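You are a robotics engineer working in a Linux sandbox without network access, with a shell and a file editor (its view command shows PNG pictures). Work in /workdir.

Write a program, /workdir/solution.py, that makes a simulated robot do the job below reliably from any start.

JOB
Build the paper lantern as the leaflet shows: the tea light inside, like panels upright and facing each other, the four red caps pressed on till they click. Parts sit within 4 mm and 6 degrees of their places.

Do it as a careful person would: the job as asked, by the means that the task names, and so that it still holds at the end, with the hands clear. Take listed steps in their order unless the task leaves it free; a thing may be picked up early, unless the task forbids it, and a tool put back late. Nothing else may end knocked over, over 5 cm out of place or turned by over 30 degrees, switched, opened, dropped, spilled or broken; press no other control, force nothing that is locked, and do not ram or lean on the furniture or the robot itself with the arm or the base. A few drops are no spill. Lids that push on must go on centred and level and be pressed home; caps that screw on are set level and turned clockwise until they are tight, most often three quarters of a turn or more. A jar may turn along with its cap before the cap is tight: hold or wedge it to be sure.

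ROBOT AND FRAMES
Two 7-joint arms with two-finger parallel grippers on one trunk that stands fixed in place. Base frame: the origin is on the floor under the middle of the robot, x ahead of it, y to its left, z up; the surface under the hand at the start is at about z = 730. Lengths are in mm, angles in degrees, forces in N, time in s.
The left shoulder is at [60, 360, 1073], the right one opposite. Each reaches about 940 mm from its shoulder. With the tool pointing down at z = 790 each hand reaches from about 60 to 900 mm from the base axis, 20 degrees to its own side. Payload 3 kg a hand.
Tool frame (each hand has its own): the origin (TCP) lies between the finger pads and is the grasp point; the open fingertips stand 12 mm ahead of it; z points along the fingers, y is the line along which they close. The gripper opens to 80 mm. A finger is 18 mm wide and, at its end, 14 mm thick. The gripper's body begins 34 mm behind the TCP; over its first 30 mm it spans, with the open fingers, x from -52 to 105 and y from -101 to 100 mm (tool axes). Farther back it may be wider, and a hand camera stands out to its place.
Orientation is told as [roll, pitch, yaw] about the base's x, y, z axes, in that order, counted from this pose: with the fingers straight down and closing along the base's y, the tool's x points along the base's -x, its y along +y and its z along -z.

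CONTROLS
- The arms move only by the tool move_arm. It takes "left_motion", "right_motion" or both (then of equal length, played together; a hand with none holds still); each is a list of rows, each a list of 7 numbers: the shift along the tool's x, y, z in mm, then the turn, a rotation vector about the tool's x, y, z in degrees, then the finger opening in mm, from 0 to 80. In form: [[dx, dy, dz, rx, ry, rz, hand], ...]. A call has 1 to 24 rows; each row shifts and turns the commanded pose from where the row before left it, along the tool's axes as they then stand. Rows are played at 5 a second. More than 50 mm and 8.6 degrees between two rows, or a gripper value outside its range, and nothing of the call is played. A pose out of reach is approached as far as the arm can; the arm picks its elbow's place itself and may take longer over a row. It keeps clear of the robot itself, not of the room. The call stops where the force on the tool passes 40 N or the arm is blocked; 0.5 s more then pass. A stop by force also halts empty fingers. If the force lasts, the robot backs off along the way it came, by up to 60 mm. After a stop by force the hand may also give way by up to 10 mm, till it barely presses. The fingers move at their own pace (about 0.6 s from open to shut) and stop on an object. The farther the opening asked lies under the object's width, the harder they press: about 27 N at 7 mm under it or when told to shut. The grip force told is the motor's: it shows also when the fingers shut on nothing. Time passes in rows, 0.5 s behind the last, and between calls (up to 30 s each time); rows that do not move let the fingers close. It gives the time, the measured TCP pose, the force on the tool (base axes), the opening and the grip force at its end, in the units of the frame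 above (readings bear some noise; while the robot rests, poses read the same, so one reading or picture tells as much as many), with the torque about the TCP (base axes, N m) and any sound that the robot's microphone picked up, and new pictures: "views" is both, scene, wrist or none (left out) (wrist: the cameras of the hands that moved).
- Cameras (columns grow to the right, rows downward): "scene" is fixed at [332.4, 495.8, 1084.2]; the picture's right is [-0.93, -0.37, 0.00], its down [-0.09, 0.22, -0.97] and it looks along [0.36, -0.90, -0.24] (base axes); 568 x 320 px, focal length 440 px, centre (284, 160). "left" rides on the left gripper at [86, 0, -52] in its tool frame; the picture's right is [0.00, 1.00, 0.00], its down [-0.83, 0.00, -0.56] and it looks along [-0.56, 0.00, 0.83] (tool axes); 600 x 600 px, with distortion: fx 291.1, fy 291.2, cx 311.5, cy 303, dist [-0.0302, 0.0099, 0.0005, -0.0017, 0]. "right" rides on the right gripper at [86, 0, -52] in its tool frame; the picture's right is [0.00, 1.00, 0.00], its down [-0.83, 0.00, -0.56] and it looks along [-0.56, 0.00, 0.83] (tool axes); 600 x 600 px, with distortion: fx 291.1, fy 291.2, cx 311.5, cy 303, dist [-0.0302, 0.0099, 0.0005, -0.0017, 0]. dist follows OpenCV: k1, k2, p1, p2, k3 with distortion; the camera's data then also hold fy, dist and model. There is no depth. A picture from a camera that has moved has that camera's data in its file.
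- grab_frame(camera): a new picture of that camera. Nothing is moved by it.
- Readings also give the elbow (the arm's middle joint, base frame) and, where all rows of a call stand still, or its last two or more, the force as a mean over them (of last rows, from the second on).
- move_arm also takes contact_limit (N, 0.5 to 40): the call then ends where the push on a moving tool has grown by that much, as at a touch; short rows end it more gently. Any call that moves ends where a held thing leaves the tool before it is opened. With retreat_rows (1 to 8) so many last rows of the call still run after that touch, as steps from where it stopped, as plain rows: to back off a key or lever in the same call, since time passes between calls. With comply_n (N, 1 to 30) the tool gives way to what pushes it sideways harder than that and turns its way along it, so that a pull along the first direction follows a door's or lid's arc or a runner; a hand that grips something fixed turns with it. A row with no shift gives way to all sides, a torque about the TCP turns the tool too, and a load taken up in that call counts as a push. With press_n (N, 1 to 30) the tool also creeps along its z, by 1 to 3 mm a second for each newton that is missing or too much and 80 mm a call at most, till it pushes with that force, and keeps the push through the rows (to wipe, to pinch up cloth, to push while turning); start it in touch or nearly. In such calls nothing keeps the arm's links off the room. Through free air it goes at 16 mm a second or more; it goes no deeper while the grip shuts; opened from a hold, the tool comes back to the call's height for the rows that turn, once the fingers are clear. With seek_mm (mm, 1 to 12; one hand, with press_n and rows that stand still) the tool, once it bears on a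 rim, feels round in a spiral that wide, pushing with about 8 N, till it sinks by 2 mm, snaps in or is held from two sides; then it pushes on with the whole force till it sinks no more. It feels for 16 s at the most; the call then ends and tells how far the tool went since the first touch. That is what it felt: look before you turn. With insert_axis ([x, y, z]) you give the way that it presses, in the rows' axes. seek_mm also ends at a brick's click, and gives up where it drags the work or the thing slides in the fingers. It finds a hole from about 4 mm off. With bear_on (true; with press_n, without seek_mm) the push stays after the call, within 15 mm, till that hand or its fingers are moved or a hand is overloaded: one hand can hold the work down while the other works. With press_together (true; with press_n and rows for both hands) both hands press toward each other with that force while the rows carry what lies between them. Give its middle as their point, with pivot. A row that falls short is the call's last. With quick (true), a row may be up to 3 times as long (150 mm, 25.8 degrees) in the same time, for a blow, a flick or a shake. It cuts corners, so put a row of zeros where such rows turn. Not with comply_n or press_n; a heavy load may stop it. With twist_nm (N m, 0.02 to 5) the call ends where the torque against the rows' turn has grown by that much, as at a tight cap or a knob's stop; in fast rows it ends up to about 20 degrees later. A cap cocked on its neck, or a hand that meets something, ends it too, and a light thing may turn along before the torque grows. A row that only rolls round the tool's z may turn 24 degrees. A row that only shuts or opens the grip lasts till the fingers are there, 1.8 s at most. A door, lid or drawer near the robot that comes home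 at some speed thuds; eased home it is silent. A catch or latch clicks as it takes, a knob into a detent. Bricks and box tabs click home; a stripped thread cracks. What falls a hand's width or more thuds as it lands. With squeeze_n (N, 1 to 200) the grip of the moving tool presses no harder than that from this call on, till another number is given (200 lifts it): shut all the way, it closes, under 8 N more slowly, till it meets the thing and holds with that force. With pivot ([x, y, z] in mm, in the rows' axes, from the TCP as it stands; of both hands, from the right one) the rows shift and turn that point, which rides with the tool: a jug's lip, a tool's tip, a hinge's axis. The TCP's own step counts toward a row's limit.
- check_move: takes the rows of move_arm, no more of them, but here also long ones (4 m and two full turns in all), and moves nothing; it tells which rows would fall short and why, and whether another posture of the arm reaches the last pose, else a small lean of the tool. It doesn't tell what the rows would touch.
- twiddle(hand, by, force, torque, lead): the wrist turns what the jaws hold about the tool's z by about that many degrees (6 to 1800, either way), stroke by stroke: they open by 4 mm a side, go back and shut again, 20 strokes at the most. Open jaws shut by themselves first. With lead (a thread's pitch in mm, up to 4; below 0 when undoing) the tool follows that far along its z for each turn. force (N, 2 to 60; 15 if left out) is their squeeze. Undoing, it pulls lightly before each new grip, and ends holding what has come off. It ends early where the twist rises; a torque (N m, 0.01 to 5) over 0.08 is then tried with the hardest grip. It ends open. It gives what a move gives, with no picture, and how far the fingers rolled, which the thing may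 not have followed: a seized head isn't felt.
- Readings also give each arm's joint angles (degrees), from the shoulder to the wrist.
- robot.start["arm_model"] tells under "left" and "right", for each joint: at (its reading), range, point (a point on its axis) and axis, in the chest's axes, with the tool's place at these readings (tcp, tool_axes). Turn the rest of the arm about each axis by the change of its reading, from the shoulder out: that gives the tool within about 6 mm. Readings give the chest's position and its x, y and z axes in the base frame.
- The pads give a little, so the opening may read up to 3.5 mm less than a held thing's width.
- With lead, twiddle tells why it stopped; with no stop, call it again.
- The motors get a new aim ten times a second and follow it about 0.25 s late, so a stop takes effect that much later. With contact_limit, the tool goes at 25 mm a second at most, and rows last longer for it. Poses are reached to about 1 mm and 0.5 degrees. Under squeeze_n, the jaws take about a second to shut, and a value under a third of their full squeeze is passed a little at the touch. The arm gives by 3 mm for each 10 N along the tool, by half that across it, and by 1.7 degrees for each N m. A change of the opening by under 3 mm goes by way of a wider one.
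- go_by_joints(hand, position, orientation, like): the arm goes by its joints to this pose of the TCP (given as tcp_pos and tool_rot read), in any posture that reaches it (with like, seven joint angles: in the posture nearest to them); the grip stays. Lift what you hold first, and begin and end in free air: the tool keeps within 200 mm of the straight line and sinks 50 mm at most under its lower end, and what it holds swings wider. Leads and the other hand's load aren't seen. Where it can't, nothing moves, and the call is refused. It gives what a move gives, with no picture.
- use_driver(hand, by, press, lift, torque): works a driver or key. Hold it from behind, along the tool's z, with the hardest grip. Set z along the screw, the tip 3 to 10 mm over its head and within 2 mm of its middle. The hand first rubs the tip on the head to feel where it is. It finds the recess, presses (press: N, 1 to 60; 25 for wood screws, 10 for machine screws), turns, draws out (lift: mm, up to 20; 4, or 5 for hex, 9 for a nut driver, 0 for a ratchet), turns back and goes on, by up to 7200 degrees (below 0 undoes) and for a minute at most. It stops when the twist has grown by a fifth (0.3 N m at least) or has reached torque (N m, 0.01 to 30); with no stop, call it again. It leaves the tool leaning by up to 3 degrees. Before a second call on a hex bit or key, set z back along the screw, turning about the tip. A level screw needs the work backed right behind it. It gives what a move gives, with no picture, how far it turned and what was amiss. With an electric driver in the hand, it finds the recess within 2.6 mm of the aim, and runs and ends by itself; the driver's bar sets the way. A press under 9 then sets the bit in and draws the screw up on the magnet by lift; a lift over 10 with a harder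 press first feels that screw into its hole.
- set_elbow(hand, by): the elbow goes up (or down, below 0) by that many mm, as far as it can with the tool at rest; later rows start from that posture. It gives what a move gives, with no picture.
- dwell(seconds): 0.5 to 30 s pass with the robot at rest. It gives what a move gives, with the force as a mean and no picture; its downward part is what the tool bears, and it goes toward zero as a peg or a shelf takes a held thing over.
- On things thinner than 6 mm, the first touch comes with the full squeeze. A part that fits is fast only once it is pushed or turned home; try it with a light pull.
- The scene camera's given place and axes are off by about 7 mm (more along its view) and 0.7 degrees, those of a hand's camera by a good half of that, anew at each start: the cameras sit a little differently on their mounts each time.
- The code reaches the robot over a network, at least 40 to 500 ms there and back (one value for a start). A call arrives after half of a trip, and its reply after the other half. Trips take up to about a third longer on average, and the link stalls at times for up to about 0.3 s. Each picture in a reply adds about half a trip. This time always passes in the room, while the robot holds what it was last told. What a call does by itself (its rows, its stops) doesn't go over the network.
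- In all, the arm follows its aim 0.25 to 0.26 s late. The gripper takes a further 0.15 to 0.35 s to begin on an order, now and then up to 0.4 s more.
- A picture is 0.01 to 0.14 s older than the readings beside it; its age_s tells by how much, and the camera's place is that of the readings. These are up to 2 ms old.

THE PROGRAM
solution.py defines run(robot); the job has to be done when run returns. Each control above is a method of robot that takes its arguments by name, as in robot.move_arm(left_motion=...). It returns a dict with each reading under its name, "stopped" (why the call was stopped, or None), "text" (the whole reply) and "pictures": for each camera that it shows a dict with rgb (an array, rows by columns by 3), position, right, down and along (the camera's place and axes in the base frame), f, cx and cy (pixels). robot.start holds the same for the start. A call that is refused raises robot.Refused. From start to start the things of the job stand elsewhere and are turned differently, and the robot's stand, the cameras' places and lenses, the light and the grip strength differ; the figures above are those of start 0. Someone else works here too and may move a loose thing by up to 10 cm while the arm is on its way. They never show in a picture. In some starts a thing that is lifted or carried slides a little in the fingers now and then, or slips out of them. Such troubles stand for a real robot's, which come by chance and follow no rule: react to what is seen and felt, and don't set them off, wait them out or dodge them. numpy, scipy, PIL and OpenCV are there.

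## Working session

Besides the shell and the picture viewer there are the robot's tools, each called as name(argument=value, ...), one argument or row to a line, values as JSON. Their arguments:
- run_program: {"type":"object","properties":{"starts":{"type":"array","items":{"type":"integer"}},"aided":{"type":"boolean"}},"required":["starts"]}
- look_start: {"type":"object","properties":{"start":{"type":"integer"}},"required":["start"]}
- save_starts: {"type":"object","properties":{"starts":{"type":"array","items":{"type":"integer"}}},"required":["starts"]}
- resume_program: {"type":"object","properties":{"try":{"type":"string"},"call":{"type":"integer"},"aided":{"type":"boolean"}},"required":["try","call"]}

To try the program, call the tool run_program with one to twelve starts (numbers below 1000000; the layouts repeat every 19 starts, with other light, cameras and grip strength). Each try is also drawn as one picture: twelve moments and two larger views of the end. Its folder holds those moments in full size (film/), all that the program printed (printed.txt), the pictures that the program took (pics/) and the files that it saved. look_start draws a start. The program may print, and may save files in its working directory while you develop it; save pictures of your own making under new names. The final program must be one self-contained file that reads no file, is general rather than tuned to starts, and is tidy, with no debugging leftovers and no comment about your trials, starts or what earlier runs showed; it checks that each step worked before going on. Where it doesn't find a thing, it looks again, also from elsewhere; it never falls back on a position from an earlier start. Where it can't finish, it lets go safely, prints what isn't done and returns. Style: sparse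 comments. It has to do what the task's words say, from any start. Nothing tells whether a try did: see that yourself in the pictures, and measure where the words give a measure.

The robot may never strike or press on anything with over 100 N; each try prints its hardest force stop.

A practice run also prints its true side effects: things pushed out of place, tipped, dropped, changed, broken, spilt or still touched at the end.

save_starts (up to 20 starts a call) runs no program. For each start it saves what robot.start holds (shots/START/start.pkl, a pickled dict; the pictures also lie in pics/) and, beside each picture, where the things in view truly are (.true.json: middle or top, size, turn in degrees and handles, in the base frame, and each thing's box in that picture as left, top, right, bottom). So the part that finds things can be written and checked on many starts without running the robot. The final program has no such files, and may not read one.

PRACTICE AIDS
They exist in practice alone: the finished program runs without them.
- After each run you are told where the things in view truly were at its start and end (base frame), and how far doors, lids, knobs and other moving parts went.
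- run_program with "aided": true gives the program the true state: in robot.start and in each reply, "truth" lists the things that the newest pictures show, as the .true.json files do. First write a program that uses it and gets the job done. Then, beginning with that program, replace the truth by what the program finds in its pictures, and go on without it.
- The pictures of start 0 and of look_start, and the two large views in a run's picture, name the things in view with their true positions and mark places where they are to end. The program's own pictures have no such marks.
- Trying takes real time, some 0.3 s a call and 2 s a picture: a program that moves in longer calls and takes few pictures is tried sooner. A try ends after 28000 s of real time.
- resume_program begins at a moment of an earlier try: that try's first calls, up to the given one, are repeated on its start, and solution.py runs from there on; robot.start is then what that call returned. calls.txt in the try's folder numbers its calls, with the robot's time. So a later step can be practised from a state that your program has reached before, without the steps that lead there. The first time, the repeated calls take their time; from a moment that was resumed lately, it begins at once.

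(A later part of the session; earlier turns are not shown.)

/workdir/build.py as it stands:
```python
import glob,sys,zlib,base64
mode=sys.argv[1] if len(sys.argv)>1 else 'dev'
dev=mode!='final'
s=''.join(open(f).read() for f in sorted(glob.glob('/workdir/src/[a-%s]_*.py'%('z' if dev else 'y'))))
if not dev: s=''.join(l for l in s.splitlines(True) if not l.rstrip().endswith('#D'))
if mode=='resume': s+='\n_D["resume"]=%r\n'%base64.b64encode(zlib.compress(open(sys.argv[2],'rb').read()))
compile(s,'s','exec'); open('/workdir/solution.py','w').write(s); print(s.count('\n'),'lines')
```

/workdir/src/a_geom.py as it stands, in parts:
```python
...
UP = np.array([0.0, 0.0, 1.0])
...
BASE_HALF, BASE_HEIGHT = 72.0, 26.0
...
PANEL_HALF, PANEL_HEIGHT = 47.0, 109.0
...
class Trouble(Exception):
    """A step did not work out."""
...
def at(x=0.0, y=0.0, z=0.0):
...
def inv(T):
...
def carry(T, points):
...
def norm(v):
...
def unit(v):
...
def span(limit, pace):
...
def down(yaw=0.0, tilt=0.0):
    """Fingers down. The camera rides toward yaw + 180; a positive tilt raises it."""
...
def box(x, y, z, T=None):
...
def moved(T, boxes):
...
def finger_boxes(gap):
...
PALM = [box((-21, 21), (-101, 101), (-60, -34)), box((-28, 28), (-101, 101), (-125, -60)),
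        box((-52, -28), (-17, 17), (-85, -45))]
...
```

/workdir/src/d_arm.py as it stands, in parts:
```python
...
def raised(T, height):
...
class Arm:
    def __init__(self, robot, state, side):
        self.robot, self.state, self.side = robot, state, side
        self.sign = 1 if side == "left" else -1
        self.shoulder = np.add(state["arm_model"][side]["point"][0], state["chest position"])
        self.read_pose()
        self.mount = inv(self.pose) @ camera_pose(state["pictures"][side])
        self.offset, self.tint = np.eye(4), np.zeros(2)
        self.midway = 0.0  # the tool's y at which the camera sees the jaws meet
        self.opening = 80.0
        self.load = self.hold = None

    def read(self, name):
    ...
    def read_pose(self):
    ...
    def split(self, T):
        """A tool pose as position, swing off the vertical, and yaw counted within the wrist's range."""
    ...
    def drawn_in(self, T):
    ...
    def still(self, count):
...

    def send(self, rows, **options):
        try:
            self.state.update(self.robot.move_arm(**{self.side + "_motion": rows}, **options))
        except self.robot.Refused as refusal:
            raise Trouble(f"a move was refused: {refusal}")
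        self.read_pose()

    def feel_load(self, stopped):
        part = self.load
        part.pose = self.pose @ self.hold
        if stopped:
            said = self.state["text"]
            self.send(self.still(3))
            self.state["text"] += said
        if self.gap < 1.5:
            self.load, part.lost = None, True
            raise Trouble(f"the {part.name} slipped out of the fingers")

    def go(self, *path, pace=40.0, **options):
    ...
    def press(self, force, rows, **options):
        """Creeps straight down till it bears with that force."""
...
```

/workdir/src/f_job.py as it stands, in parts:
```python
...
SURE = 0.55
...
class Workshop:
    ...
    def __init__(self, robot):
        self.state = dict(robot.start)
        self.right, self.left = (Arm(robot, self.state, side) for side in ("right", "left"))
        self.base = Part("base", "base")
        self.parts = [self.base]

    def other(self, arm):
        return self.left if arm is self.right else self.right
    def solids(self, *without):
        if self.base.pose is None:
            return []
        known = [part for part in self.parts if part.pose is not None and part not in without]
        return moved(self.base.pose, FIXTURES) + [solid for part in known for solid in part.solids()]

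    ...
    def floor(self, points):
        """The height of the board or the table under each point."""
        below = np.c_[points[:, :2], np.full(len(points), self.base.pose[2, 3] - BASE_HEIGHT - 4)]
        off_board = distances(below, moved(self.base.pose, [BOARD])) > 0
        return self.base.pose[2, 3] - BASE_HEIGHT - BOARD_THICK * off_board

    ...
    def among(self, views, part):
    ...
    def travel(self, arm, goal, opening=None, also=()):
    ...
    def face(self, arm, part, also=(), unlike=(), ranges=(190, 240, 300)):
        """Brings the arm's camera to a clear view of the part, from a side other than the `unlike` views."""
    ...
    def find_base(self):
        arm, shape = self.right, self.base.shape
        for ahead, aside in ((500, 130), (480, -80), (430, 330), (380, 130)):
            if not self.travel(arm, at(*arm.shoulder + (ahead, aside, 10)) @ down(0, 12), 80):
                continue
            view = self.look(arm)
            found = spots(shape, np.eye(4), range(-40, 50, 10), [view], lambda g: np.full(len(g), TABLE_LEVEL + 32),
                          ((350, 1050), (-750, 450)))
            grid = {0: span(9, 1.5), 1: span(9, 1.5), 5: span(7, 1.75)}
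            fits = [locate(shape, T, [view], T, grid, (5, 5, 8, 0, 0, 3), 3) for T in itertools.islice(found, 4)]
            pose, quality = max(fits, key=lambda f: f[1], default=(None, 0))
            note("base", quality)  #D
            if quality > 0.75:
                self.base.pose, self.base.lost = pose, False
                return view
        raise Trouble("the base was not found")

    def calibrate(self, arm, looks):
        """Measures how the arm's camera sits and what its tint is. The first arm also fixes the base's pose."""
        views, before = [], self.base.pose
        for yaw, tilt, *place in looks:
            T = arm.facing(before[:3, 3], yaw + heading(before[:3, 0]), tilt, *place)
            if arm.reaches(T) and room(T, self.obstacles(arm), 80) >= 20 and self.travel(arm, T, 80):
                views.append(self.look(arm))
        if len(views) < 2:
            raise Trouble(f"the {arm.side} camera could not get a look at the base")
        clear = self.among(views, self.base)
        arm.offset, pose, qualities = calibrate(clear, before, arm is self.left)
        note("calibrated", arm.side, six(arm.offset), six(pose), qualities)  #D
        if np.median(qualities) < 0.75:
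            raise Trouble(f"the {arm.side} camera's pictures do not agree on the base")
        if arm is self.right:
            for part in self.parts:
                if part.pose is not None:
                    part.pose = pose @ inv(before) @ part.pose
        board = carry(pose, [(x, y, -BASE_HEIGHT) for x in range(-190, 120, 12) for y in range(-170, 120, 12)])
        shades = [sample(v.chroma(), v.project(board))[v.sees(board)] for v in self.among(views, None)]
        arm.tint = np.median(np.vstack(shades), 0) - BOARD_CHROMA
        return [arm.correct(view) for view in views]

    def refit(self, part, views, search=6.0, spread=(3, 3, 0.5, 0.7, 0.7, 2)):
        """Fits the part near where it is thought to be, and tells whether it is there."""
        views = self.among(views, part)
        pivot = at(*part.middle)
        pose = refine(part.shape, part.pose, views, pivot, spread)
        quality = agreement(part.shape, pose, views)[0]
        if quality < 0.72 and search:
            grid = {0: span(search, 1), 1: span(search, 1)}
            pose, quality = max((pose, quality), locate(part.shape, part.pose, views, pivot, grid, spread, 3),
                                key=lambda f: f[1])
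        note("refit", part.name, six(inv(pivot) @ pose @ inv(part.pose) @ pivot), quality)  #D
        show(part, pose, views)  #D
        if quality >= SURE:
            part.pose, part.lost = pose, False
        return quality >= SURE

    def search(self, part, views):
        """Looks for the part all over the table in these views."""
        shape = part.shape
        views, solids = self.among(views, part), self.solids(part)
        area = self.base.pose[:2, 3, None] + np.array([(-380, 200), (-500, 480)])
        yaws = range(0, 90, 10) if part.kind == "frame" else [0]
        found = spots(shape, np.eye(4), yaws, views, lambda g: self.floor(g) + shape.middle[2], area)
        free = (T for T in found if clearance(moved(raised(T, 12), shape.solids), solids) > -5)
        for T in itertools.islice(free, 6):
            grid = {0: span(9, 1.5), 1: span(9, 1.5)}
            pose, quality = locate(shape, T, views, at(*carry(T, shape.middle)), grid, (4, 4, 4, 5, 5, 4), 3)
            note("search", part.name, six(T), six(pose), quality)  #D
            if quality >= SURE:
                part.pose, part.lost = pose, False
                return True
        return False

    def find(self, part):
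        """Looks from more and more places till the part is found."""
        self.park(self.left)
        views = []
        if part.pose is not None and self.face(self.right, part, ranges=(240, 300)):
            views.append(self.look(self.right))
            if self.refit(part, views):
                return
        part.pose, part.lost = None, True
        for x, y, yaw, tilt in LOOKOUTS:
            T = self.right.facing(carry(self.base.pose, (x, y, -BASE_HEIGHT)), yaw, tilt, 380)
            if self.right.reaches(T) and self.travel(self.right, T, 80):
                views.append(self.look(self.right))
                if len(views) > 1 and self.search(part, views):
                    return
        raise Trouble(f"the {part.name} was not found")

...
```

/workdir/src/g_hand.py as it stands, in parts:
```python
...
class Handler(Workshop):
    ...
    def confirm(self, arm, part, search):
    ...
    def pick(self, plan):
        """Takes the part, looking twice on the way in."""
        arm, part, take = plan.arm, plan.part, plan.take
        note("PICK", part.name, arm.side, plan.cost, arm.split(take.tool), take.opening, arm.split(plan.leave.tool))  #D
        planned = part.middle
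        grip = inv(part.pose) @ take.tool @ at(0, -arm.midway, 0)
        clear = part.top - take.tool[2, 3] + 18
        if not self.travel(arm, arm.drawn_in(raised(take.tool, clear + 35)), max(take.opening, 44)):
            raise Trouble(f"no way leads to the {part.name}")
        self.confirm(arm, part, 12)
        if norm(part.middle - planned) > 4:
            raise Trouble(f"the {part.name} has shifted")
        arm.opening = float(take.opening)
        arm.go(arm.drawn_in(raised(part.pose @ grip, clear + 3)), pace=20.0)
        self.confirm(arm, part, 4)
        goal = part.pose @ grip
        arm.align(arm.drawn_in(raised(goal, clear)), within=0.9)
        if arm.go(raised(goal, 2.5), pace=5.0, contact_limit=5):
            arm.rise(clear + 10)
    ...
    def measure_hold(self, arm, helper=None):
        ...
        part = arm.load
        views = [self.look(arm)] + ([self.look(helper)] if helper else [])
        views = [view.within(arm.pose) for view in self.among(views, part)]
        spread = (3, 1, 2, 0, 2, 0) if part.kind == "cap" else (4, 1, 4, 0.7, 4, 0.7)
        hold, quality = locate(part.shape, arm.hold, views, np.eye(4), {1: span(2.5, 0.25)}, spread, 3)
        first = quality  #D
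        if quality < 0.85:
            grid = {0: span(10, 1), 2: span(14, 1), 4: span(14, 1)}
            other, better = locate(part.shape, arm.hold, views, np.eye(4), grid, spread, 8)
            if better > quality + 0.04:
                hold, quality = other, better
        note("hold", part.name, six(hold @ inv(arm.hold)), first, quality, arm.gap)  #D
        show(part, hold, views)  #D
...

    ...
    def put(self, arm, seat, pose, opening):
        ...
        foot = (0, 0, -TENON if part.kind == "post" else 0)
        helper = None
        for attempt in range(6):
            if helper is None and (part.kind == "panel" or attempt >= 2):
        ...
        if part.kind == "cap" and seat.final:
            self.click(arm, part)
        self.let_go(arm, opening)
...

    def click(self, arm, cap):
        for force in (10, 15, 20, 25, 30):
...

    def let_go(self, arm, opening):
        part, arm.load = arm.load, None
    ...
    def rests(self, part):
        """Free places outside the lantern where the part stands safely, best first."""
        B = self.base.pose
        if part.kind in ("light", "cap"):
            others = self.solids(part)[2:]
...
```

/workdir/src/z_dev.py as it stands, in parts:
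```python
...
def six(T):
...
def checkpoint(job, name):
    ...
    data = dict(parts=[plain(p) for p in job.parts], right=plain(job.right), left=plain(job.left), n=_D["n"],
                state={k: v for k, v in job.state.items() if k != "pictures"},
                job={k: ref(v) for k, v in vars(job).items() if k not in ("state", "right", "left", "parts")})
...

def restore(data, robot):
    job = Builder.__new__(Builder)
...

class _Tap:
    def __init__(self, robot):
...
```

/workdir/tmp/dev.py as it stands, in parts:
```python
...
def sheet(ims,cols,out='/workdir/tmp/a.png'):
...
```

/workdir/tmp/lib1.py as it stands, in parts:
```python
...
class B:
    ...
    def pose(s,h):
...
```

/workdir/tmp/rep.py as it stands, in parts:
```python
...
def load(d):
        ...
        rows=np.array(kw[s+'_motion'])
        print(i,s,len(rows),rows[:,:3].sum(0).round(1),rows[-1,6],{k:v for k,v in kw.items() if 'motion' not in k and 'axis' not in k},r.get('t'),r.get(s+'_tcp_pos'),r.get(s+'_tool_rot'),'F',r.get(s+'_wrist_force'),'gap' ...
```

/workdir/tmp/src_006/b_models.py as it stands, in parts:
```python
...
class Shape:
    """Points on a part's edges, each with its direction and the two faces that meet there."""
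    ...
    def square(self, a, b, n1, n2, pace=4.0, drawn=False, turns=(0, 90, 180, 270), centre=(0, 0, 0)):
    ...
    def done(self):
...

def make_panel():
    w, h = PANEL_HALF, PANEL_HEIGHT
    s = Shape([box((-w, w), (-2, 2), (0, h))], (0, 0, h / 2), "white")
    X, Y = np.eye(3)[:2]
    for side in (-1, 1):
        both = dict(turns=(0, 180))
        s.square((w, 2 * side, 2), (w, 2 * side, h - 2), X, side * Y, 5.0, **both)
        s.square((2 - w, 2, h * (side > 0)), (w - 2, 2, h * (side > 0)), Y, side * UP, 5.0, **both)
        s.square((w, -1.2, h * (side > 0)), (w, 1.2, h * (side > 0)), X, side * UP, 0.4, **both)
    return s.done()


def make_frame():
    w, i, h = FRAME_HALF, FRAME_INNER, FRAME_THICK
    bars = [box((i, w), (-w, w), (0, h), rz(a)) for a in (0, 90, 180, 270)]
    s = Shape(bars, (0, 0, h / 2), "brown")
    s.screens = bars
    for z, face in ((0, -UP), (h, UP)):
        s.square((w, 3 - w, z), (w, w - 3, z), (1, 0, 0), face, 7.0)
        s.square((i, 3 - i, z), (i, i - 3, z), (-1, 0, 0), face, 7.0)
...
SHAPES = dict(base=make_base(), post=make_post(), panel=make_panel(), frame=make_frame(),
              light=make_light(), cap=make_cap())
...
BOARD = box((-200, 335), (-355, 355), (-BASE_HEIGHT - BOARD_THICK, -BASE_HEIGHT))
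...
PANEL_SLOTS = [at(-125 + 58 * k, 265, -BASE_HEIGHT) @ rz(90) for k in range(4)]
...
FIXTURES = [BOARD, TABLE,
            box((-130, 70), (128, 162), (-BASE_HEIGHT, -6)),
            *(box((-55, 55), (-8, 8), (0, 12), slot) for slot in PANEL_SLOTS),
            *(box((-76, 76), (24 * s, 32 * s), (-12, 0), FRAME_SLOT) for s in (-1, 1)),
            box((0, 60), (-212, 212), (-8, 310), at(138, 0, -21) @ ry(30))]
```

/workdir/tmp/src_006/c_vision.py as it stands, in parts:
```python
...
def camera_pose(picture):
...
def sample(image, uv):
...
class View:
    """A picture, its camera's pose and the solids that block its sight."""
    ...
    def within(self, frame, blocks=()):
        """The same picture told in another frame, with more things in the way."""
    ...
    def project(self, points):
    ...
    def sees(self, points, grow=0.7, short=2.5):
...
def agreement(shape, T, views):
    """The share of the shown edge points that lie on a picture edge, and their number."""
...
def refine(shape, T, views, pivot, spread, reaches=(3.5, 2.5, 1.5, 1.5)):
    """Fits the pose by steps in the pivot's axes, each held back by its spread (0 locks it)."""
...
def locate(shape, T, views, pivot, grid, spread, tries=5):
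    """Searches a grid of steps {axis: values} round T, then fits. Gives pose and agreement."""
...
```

```bash
cd /workdir && ls -l --time-style=full-iso runs/007_*/log.txt runs/007_*/pics/000_scene.png | cut -c30-; grep "refit panel\|refit blossom\|refit wave" runs/007_start1/log.txt | head -14; cd runs/007_start1; python3 ../../tmp/mont.py ../../tmp/a.png 4 1 0 $(ls fit_0176* fit_0180* fit_0182* fit_0185* fit_0191* fit_0302* fit_0306* ../007_start0/fit_0201* ../007_start0/fit_0205* 2>/dev/null)
```

```text
00 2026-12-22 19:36:38.983006026 +0000 runs/007_start0/log.txt
09 1970-01-01 00:00:00.000000000 +0000 runs/007_start0/pics/000_scene.png
10 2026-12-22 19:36:09.897541718 +0000 runs/007_start1/log.txt
67 1970-01-01 00:00:00.000000000 +0000 runs/007_start1/pics/000_scene.png
57 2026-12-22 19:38:27.389546743 +0000 runs/007_start3/log.txt
37 1970-01-01 00:00:00.000000000 +0000 runs/007_start3/pics/000_scene.png
27 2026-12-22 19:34:47.709808939 +0000 runs/007_start7/log.txt
95 1970-01-01 00:00:00.000000000 +0000 runs/007_start7/pics/000_scene.png
45 73s refit panel (1.3 -0.3 0.0 -0.0 2.2 -0.6) 0.75
45 73s refit panel (1.5 -0.1 0.0 -0.0 2.2 -0.1) 0.75
45 73s refit panel (0.9 0.1 0.1 -0.0 -1.1 -0.5) 0.69
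45 73s refit panel (2.0 0.4 0.3 -0.1 2.0 -0.2) 0.79
176 292s refit blossom panel (4.5 -0.6 -0.0 -0.0 -0.3 0.4) 0.72
180 295s refit blossom panel (-0.3 -0.3 -0.1 -0.0 0.5 0.2) 0.67
182 297s refit blossom panel (-0.1 0.8 0.1 0.1 -0.1 -0.3) 0.54
185 302s refit blossom panel (-0.6 0.6 0.1 -0.1 0.5 -0.3) 0.84
189 307s refit blossom panel (-0.0 -0.2 -0.1 0.0 0.1 0.1) 0.68
191 309s refit blossom panel (0.3 0.5 -0.1 -0.1 -0.5 0.3) 0.53
194 314s refit blossom panel (-0.4 0.9 -0.0 0.1 0.5 -0.2) 0.92
198 320s refit blossom panel (-1.3 -0.2 -0.0 -0.0 1.4 0.0) 0.86
200 322s refit blossom panel (-0.4 0.0 -0.0 -0.1 0.4 0.2) 0.88
226 364s refit blossom panel (0.6 -0.0 0.4 -0.1 -0.4 0.3) 0.99
```

View /workdir/tmp/a.png

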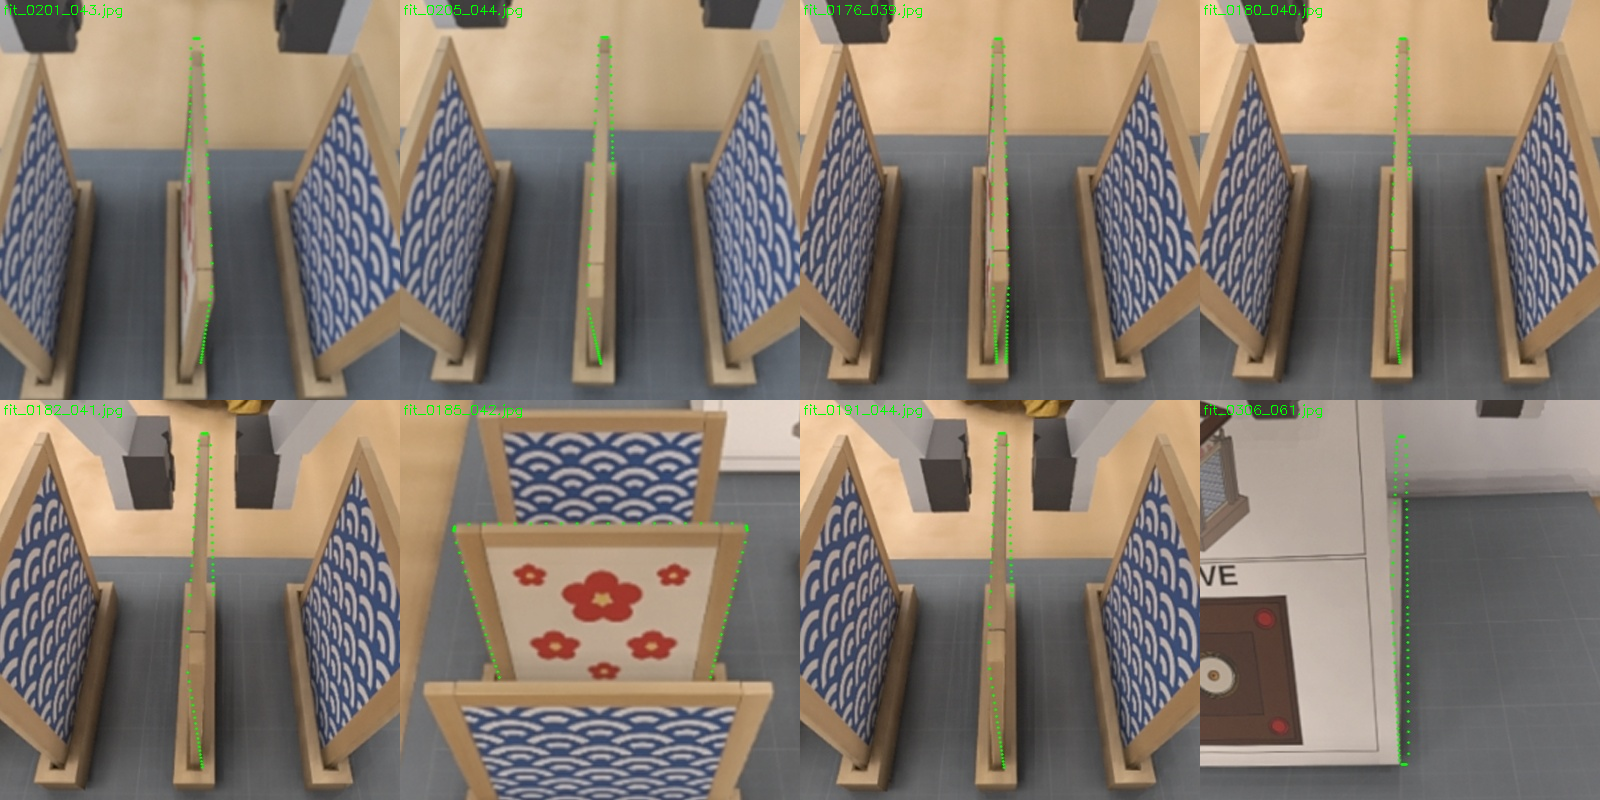

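```bash
cd /workdir && cat >> tmp/dev.py <<'E'
sys.path.insert(0,'/workdir/tmp')
from rep import load as load_replies
import os
def note(*a): pass
def show(*a): pass
def checkpoint(*a): pass
def run_state(d,call=None):
    fs=sorted(glob.glob(d+'/check_*.pkl'))
    if call is not None: fs=[f for f in fs if int(f[-8:-4])<=call] or fs[:1]
    return pickle.load(open(fs[-1],'rb'))
_z=open('/workdir/src/z_dev.py').read()
exec(_z[_z.index('def restore'):_z.index('class _Tap')])
def run_job(d,call=None): return restore(run_state(d,call),None)
def run_view(d,call,job,R=None,off=0):
    R=R or load_replies(d); n,kw,r=R[call-off]; side=kw['camera']; p=dict(r['pictures'][side])
    p['rgb']=cv2.imread(glob.glob(f'{d}/pics/*{call:03d}_{side}.png')[0])[:,:,::-1]
    arm=getattr(job,side); tool=camera_pose(p)@inv(arm.mount)
    gap=next(x[2][side+'_finger_gap'] for x in R[call-off::-1] if side+'_finger_gap' in x[2])
    v=View(p,arm.offset,arm.tint,moved(tool,PALM+finger_boxes(float(np.clip(gap,0,80))))); v.tool=tool; return v
E
cat > tmp/m4.py <<'E'
exec(open('/workdir/tmp/dev.py').read())
ims=[]
for d,call,k in (('runs/007_start1',225,7),('runs/007_start1',391,6)):
    R=load_replies(d); call=next(i for i in range(call,call+4) if R[i][0]=='grab_frame')
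    job=run_job(d,call+1); v=run_view(d,call,job,R); P=job.parts[k]; print(P.name,six(P.pose))
    side=np.sign(carry(inv(P.pose),v.eye[:3,3])[1])
    for y in (2,0):
        X,Z=np.meshgrid(np.arange(-55,55,.25),np.arange(118,-8,-.25))
        im=sample(v.rgb,v.project(carry(P.pose,np.stack([X,0*X+y*side,Z],-1)))).astype(np.uint8)[:,:,::-1].copy()
        for x in (-47,-39,39,47): im[::6,int((x+55)*4)]=(0,255,0)
        for z in (0,8,101,109): im[int((118-z)*4),::6]=(0,255,0)
        ims.append(im)
sheet(ims,4)
E
python3 tmp/m4.py
```

```text
Traceback (most recent call last):
  File "/workdir/tmp/m4.py", line 5, in <module>
    job=run_job(d,call+1); v=run_view(d,call,job,R); P=job.parts[k]; print(P.name,six(P.pose))
                             ~~~~~~~~^^^^^^^^^^^^^^
  File "<string>", line 51, in run_view
IndexError: list index out of range
```

View /workdir/tmp/a.png

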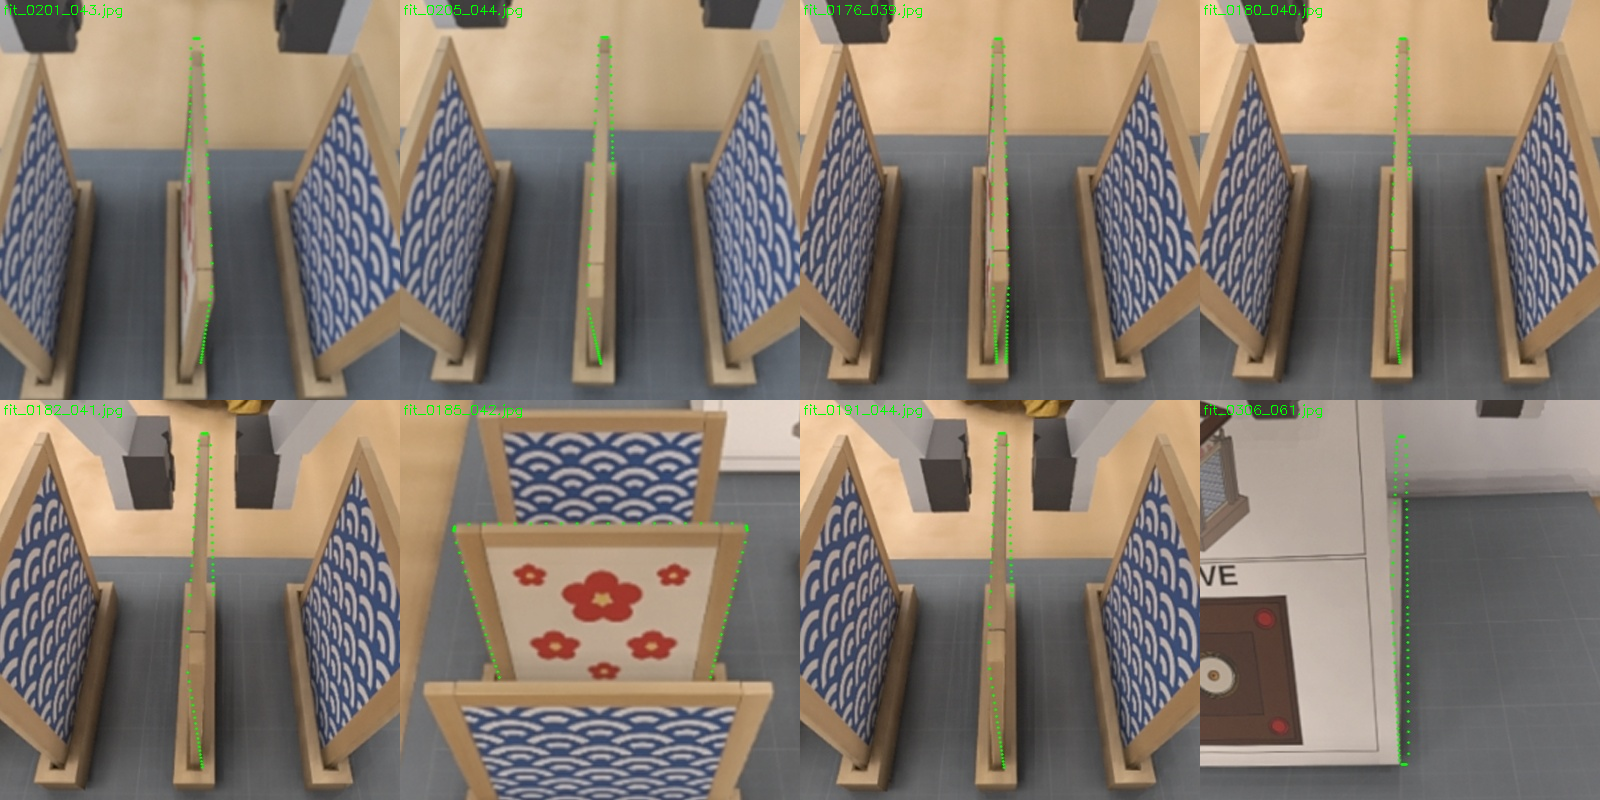

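```bash
cd /workdir && ls runs/007_start1/pics | grep png | tr '\n' ' ' | cut -c1-900; python3 - <<'E'
import sys; sys.path.insert(0,'/workdir/tmp')
from rep import *
R=load('/workdir/runs/007_start1'); print([i for i,r in enumerate(R) if r[0]=='grab_frame'][:60])
E
```

```text
000_left.png 000_right.png 000_scene.png 006_right.png 010_right.png 013_right.png 017_right.png 020_right.png 024_right.png 027_right.png 031_right.png 035_right.png 039_right.png 046_left.png 049_left.png 053_left.png 061_right.png 064_right.png 076_right.png 086_right.png 091_right.png 093_right.png 105_right.png 114_right.png 118_right.png 120_right.png 132_right.png 140_right.png 144_right.png 146_right.png 163_right.png 171_right.png 175_right.png 177_right.png 187_right.png 201_right.png 206_right.png 210_right.png 212_right.png 215_right.png 220_right.png 222_right.png 225_right.png 230_right.png 232_right.png 244_right.png 245_left.png 260_left.png 266_right.png 268_right.png 282_right.png 283_left.png 297_right.png 298_left.png 312_left.png 318_left.png 320_left.png 338_right.png 341_right.png 346_right.png 350_right.png 352_right.png 355_right.png 358_right.png 361_right.png 3
[5, 8, 11, 14, 17, 20, 23, 26, 29, 32, 37, 40, 43, 49, 51, 61, 70, 74, 76, 86, 93, 97, 99, 109, 116, 120, 122, 137, 144, 148, 150, 159, 172, 176, 180, 182, 185, 189, 191, 194, 198, 200, 211, 212, 226, 232, 234, 247, 248, 260, 261, 274, 280, 282, 299, 302, 306, 310, 312, 315]
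```

```bash
cd /workdir && python3 - <<'E'
p='tmp/dev.py'; s=open(p).read()
s=s.replace("""    p['rgb']=cv2.imread(glob.glob(f'{d}/pics/*{call:03d}_{side}.png')[0])[:,:,::-1]
""","""    fs=sorted((f for f in glob.glob(f'{d}/pics/*.png') if '/000_' not in f),key=lambda f:int(f.split('/')[-1].split('_')[0]))
    total=sum(x[0]=='grab_frame' for x in R)
    p['rgb']=cv2.imread(fs[len(fs)-total+sum(x[0]=='grab_frame' for x in R[:call-off])])[:,:,::-1]
""")
open(p,'w').write(s)
E
python3 tmp/m4.py
```

```text
blossom panel [ 654.11 -179.11  764.89   -0.42   -0.23   89.75]
wave panel [ 705.1  -231.86  764.85   -0.35    0.17    0.09]
```

View /workdir/tmp/a.png

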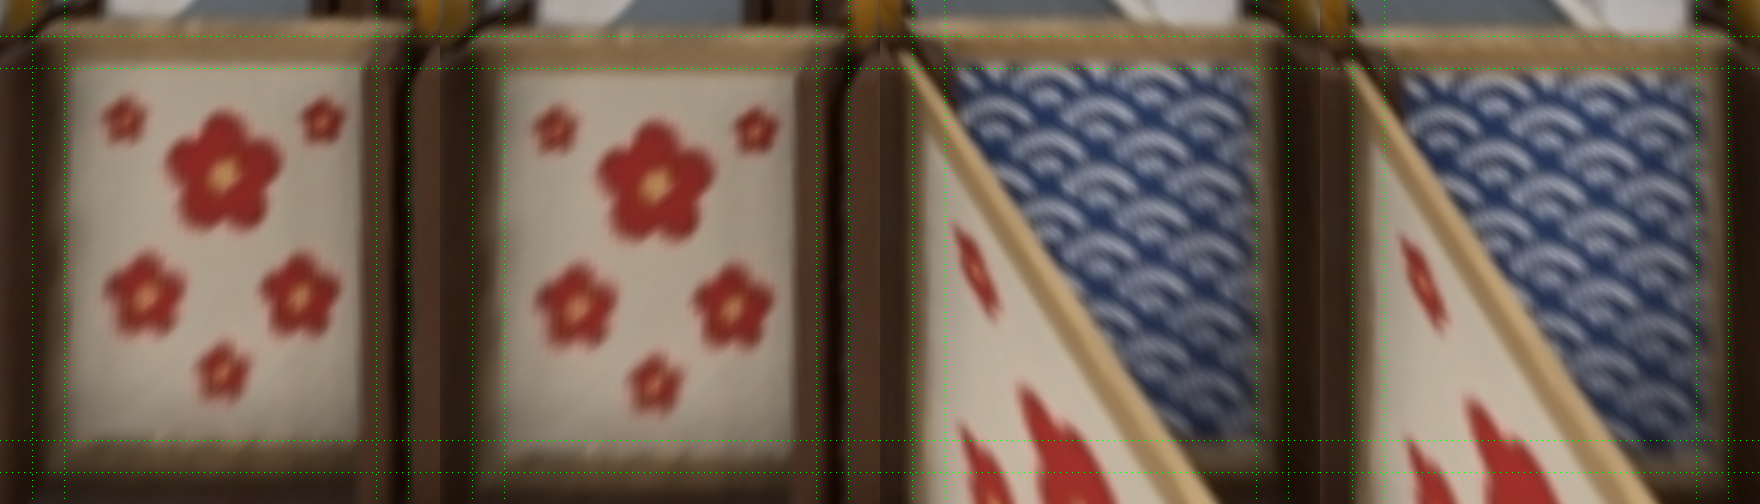

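```bash
cd /workdir && cat > tmp/m4.py <<'E'
exec(open('/workdir/tmp/dev.py').read())
d='runs/007_start1'; R=load_replies(d); job=run_job(d,45)
V=[run_view(d,c,job,R) for c in (8,11,14,17,20,23,26,29,32,37,40,43)]
out=[]
for P in job.panels[::2]:
    P.pose=job.base.pose@PANEL_SLOTS[job.panels.index(P)]
    vs=job.among(V,P)
    T,q=locate(P.shape,P.pose,vs,P.pose,{0:span(6,1),1:span(1,.5),3:span(4,.5)},(3,1,.5,2,.5,1)); print(six(inv(P.pose)@T),q)
    for v in vs:
        side=np.sign(carry(inv(T),v.eye[:3,3])[1]); sq=abs(unit(v.eye[:3,3]-P.middle)@T[:3,1])
        if sq<.55: continue
        r=[]
        s=np.arange(3,14,.1)
        for f in (lambda s,t:(47-s,t*30+55),lambda s,t:(s-47,t*30+55),lambda s,t:(t*25,109-s)):
            S,Tt=np.meshgrid(s,np.linspace(-1,1,15)); x,z=f(S,Tt); pts=carry(T,np.stack([x,0*x+1*side,z],-1))
            if v.sees(pts.reshape(-1,3)).mean()<.8: r.append(np.nan); continue
            prof=np.median(sample(v.rgb,v.project(pts))[...,2],0); r.append(s[np.argmax(gaussian_filter1d(prof,5,order=1))])
        print(round(sq,2),np.array(r))
E
python3 tmp/m4.py
```

```text
[-0.38  1.27  0.09  2.5   0.08 -0.73] 0.7382915494539769
[ 0.14 -1.36  0.13 -0.86 -0.04 -0.27] 0.6783937585250942
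0.64 [nan 8.3 4.1]
0.62 [nan nan nan]
0.65 [nan 8.5 nan]
0.68 [nan nan nan]
```

```bash
cd /workdir && cat > tmp/m4.py <<'E'
exec(open('/workdir/tmp/dev.py').read())
sh=SHAPES['panel']; ims=[]
for d in ('runs/007_start1','runs/007_start7','runs/007_start0'):
  R=load_replies(d)
  for c in [int(l.split()[0]) for l in open(d+'/log.txt') if 'hold blossom' in l or 'hold wave' in l]:
    job=run_job(d,c); a,v=run_view(d,c-1,job,R),run_view(d,c,job,R)
    T=a.tool@inv(at(0,0,105)@down())
    T,q=locate(sh,T,[a,v],a.tool,{0:span(4,1),1:span(2,.5),2:span(4,1)},(4,1,4,1,4,1))
    if q<.75: continue
    side=np.sign(carry(inv(T),v.eye[:3,3])[1]); e=carry(inv(T),v.eye[:3,3]); r=[]
    s=np.arange(4,13,.1)
    for f in (lambda s,t:(47-s,t*30+55),lambda s,t:(s-47,t*30+55),lambda s,t:(t*6+24,109-s),lambda s,t:(t*25,s)):
        S,Tt=np.meshgrid(s,np.linspace(-1,1,25)); x,z=f(S,Tt); pts=carry(T,np.stack([x,0*x+2*side,z],-1))
        prof=np.mean(sample(v.rgb,v.project(pts))[...,2],0); r.append(s[np.argmax(gaussian_filter1d(prof,5,order=1))])
    print(round(q,2),unit(e-sh.middle),np.array(r))
E
python3 tmp/m4.py
```

```text
0.83 [0.63 0.66 0.41] [ 7.8 10.1  7.1  8.3]
0.81 [0.63 0.64 0.44] [8.  9.5 7.  8.5]
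0.82 [0.62 0.63 0.46] [7.9 9.4 6.9 8.8]
0.83 [-0.64  0.63  0.44] [11.   6.6  6.5 11.9]
0.81 [0.63 0.64 0.44] [ 7.4 10.4  6.9  8.3]
0.78 [0.64 0.64 0.44] [ 7.4 10.3  6.6  8.7]
0.91 [-0.64  0.64  0.42] [ 6.9  6.9  7.  10.3]
0.86 [-0.63  0.64  0.44] [ 9.2  7.3  8.  11.7]
0.83 [0.63 0.64 0.44] [ 7.8 10.2  7.5  8.4]
0.8 [0.62 0.65 0.44] [ 7.6 10.2  7.6  8. ]
0.85 [-0.7   0.69  0.18] [10.1  6.3  6.8 11.5]
0.86 [-0.65  0.63  0.43] [ 9.9  7.1  6.9 10.2]
```

```bash
cd /workdir && python3 - <<'E'
p='src/b_models.py'; s=open(p).read()
a=s.index('def make_panel'); b=s.index('def make_frame')
s=s[:a]+'''def make_panel():
    w, h, pane, rail = PANEL_HALF, PANEL_HEIGHT, PANEL_HALF - 8, 7.2
    s = Shape([box((-w, w), (-2, 2), (0, h))], (0, 0, h / 2), "white")
    s.screens = [box((-w, w), (-0.3, 0.3), (0, h))]
    X, Y = np.eye(3)[:2]
    for side in (-1, 1):
        both = dict(turns=(0, 180))
        end, sill = (h, h - rail) if side > 0 else (0, rail)
        s.screens += [box((side * pane, side * w), (-2, 2), (0, h)), box((-w, w), (-2, 2), (end, sill))]
        s.square((w, 2 * side, 2), (w, 2 * side, h - 2), X, side * Y, 5.0, **both)
        s.square((2 - w, 2, end), (w - 2, 2, end), Y, side * UP, 5.0, **both)
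        s.square((w, -1.2, end), (w, 1.2, end), X, side * UP, 0.4, **both)
        for y, drawn in ((2, False), (0.3, True)):
            s.square((pane, y * side, 10), (pane, y * side, h - 10), -X, side * Y, 9.0, drawn, **both)
            s.square((3 - pane, y, sill), (pane - 3, y, sill), Y, -side * UP, 9.0, drawn, **both)
    return s.done()


'''+s[b:]
open(p,'w').write(s)

p='src/f_job.py'; s=open(p).read()
a=s.index('    def refit'); b=s.index('    def search')
s=s[:a]+'''    def refit(self, part, views, search=6.0, spread=(3, 3, 0.5, 0.7, 0.7, 2)):
        """Fits the part near where it is thought to be, and tells whether it is there."""
        views = self.among(views, part)
        pivot, grid = at(*part.middle), {0: span(search, 1), 1: span(search, 1)}
        racked = part.kind == "panel" and any(norm((self.board @ slot - part.pose)[:3, 3]) < 12 for slot in PANEL_SLOTS)
        if racked:
            pivot, grid, spread = part.pose, {0: span(8, 1), 3: span(5, 0.5)}, (3, 0.7, 0.4, 2, 0.3, 0.7)
        pose = refine(part.shape, part.pose, views, pivot, spread)
        quality = agreement(part.shape, pose, views)[0]
        if quality < 0.72 or racked:
            pose, quality = max((pose, quality), locate(part.shape, part.pose, views, pivot, grid, spread, 3),
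                                key=lambda f: f[1])
        note("refit", part.name, six(inv(pivot) @ pose @ inv(part.pose) @ pivot), quality)  #D
        show(part, pose, views)  #D
        if quality >= SURE:
            part.pose, part.lost = pose, False
        return quality >= SURE

'''+s[b:]
s=s.replace('''            pose, quality = locate(shape, T, views, at(*carry(T, shape.middle)), grid, (4, 4, 4, 5, 5, 4), 3)
''','''            pivot, spread = at(*carry(T, shape.middle)), (4, 4, 4, 5, 5, 4)
            pose, quality = locate(shape, T, views, pivot, grid, spread, 3)
            if quality < 0.72:
                grid = {0: span(9, 3), 1: span(9, 3), 2: span(4, 4), 3: span(24, 8), 4: span(24, 8)}
                pose, quality = max((pose, quality), locate(shape, T, views, pivot, grid, spread, 8), key=lambda f: f[1])
''')
s=s.replace("return moved(self.base.pose, FIXTURES)","return moved(self.board, FIXTURES)")
s=s.replace("        self.parts = [self.base]\n","        self.parts = [self.base]\n        self.board = None\n")
s=s.replace("        if self.base.pose is None:\n            return []","        if self.board is None:\n            return []")
s=s.replace("self.base.pose[2, 3] - BASE_HEIGHT","self.board[2, 3] - BASE_HEIGHT").replace("moved(self.base.pose, [BOARD])","moved(self.board, [BOARD])")
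s=s.replace("self.base.pose, self.base.lost = pose, False\n","self.board = self.base.pose = pose\n                self.base.lost = False\n")
s=s.replace('''        if arm is self.right:
            for part''','''        if arm is self.right:
            self.board = pose
            for part''')
s=s.replace("area = self.base.pose[:2","area = self.board[:2").replace("carry(self.base.pose, (x, y, -BASE","carry(self.board, (x, y, -BASE")
open(p,'w').write(s)

p='src/g_hand.py'; s=open(p).read()
s=s.replace('''        planned = part.middle
        grip =''','''        planned, edge_on = part.middle, part.kind == "panel"
        grip =''')
a=s.index("        if not self.travel(arm, arm.drawn_in(raised(take.tool, clear + 35))"); b=s.index("        goal = part.pose @ grip")
s=s[:a]+'''        if edge_on and self.face(arm, part):
            self.confirm(arm, part, 12)
        if not self.travel(arm, arm.drawn_in(raised(part.pose @ grip, clear + 35)), max(take.opening, 44)):
            raise Trouble(f"no way leads to the {part.name}")
        if not edge_on:
            self.confirm(arm, part, 12)
        if norm(part.middle - planned) > (8 if edge_on else 4):
            raise Trouble(f"the {part.name} has shifted")
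        arm.opening = float(take.opening)
        arm.go(arm.drawn_in(raised(part.pose @ grip, clear + 3)), pace=20.0)
        if not edge_on:
            self.confirm(arm, part, 4)
'''+s[b:]
s=s.replace('''        if quality < 0.85:
            grid = {0: span(10, 1), 2: span(14, 1), 4: span(14, 1)}
            other, better = locate(part.shape, arm.hold, views, np.eye(4), grid, spread, 8)
            if better > quality + 0.04:
                hold, quality = other, better
''','''        for turn, good in ((0, 0.8), (16, 0.68 if part.kind == "cap" else 0.8)):
            if quality < good:
                grid = {0: span(10, 1), 2: span(14, 1), 4: span(turn, 1)}
                other, better = locate(part.shape, arm.hold, views, np.eye(4), grid, spread, 8)
                if better > quality + 0.06:
                    hold, quality = other, better
''')
s=s.replace('''        views = [view.within(arm.pose) for view in self.among(views, part)]
''','''        b = self.among(views[:1], self.base)  #D
        note("base seen", six(inv(self.base.pose) @ refine(self.base.shape, self.base.pose, b, self.base.pose, (1, 1, 0, 0, 0, 0.5))), *agreement(self.base.shape, self.base.pose, b))  #D
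        views = [view.within(arm.pose) for view in self.among(views, part)]
''')
a=s.index("    def click"); b=s.index("    def let_go")
s=s[:a]+'''    def click(self, arm):
        for force in (8, 11, 14):
            if self.state["sounds"][-1:] == ["snap"]:
                break
            arm.press(force, 6)
            note("cap", force, arm.load.pose[2, 3] - self.base.pose[2, 3], arm.read("wrist_force"))  #D
        arm.press(2, 5)

'''+s[b:]
s=s.replace("self.click(arm, part)","self.click(arm)")
s=s.replace('''        helper = None
        for attempt in range(6):''','''        helper, self.state["sounds"] = None, []
        for attempt in range(6):''')
s=s.replace("        B = self.base.pose\n        if part.kind in","        B = self.board\n        if part.kind in")
open(p,'w').write(s)

p='src/d_arm.py'; s=open(p).read()
s=s.replace('''        self.read_pose()

    def feel_load''','''        self.read_pose()
        for line in self.state["text"].splitlines():
            if line.startswith("heard:"):
                self.state["sounds"] += line[6:].replace(",", " ").split()

    def feel_load''')
s=s.replace('''            said = self.state["text"]
            self.send(self.still(3))
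            self.state["text"] += said
''','''            self.send(self.still(3))
''')
open(p,'w').write(s)
p='src/f_job.py'; s=open(p).read()
s=s.replace("self.state = dict(robot.start)","self.state = dict(robot.start, sounds=[])")
open(p,'w').write(s)
E
python3 - <<'E'
import sys; sys.path.insert(0,'/workdir/tmp')
from rep import *
R=load('/workdir/runs/007_start0'); print({k:v for k,v in R[472][2].items() if not k.startswith(('left','right','chest','text'))})
E
cat > tmp/t9.py <<'E'
exec(open('/workdir/tmp/dev.py').read())
for d in ('runs/007_start1','runs/007_start0','runs/007_start7'):
  R=load_replies(d); job=run_job(d,45); job.board=job.base.pose
  V=[run_view(d,c,job,R) for c in range(7,46) if R[c][0]=='grab_frame']
  note=lambda *a: print(*a)
  for P,s in zip(job.panels,PANEL_SLOTS):
    P.pose=job.base.pose@s
  for P in job.panels: job.refit(P,V)
E
python3 tmp/t9.py; python3 build.py
```

```text
{'stopped': None, 't': 670.0, 'heard': 'snap, snap', 'pictures': {}}
refit blossom panel [-0.1   0.25  0.13  1.97  0.01 -0.53] 0.7631650043839617
refit wave panel [ 0.37  0.36 -0.05  2.09 -0.03 -0.17] 0.7120368305238942
refit blossom panel [ 0.24  0.18  0.09  2.14  0.08 -0.33] 0.7111338037359015
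refit wave panel [ 0.35  0.    0.28  2.07  0.01 -0.25] 0.8108361880705699
refit blossom panel [ 0.3  -0.35  0.16  2.08  0.17 -0.29] 0.7487403001008901
refit wave panel [ 0.38 -0.35 -0.15  1.95  0.09 -0.12] 0.6290702417561137
refit blossom panel [ 0.46  0.01  0.03  2.44  0.07 -0.24] 0.603683626961765
refit wave panel [ 0.56 -0.14  0.08  2.31  0.09 -0.27] 0.7975583368172386
refit blossom panel [ 0.23 -0.21 -0.38  2.01 -0.02 -0.34] 0.7027742162977835
refit wave panel [ 0.49  0.26 -0.23  2.32 -0.14 -0.16] 0.6747327727854607
refit blossom panel [ 0.7   0.06  0.1   2.15  0.14 -0.17] 0.6587525027269078
refit wave panel [ 0.72  0.07 -0.01  2.4  -0.02 -0.26] 0.7041204163952429
1633 lines
```

```bash
cd /workdir && python3 - <<'E'
p='src/d_arm.py'; s=open(p).read()
a=s.index("    def send"); b=s.index("    def feel_load")
s=s[:a]+'''    def send(self, rows, **options):
        try:
            reply = self.robot.move_arm(**{self.side + "_motion": rows}, **options)
        except self.robot.Refused as refusal:
            raise Trouble(f"a move was refused: {refusal}")
        self.state.update(reply)
        self.state["sounds"] += (reply.get("heard") or "").replace(",", " ").split()
        self.read_pose()

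'''+s[b:]
open(p,'w').write(s)
E
python3 build.py
```

```text
1632 lines
```

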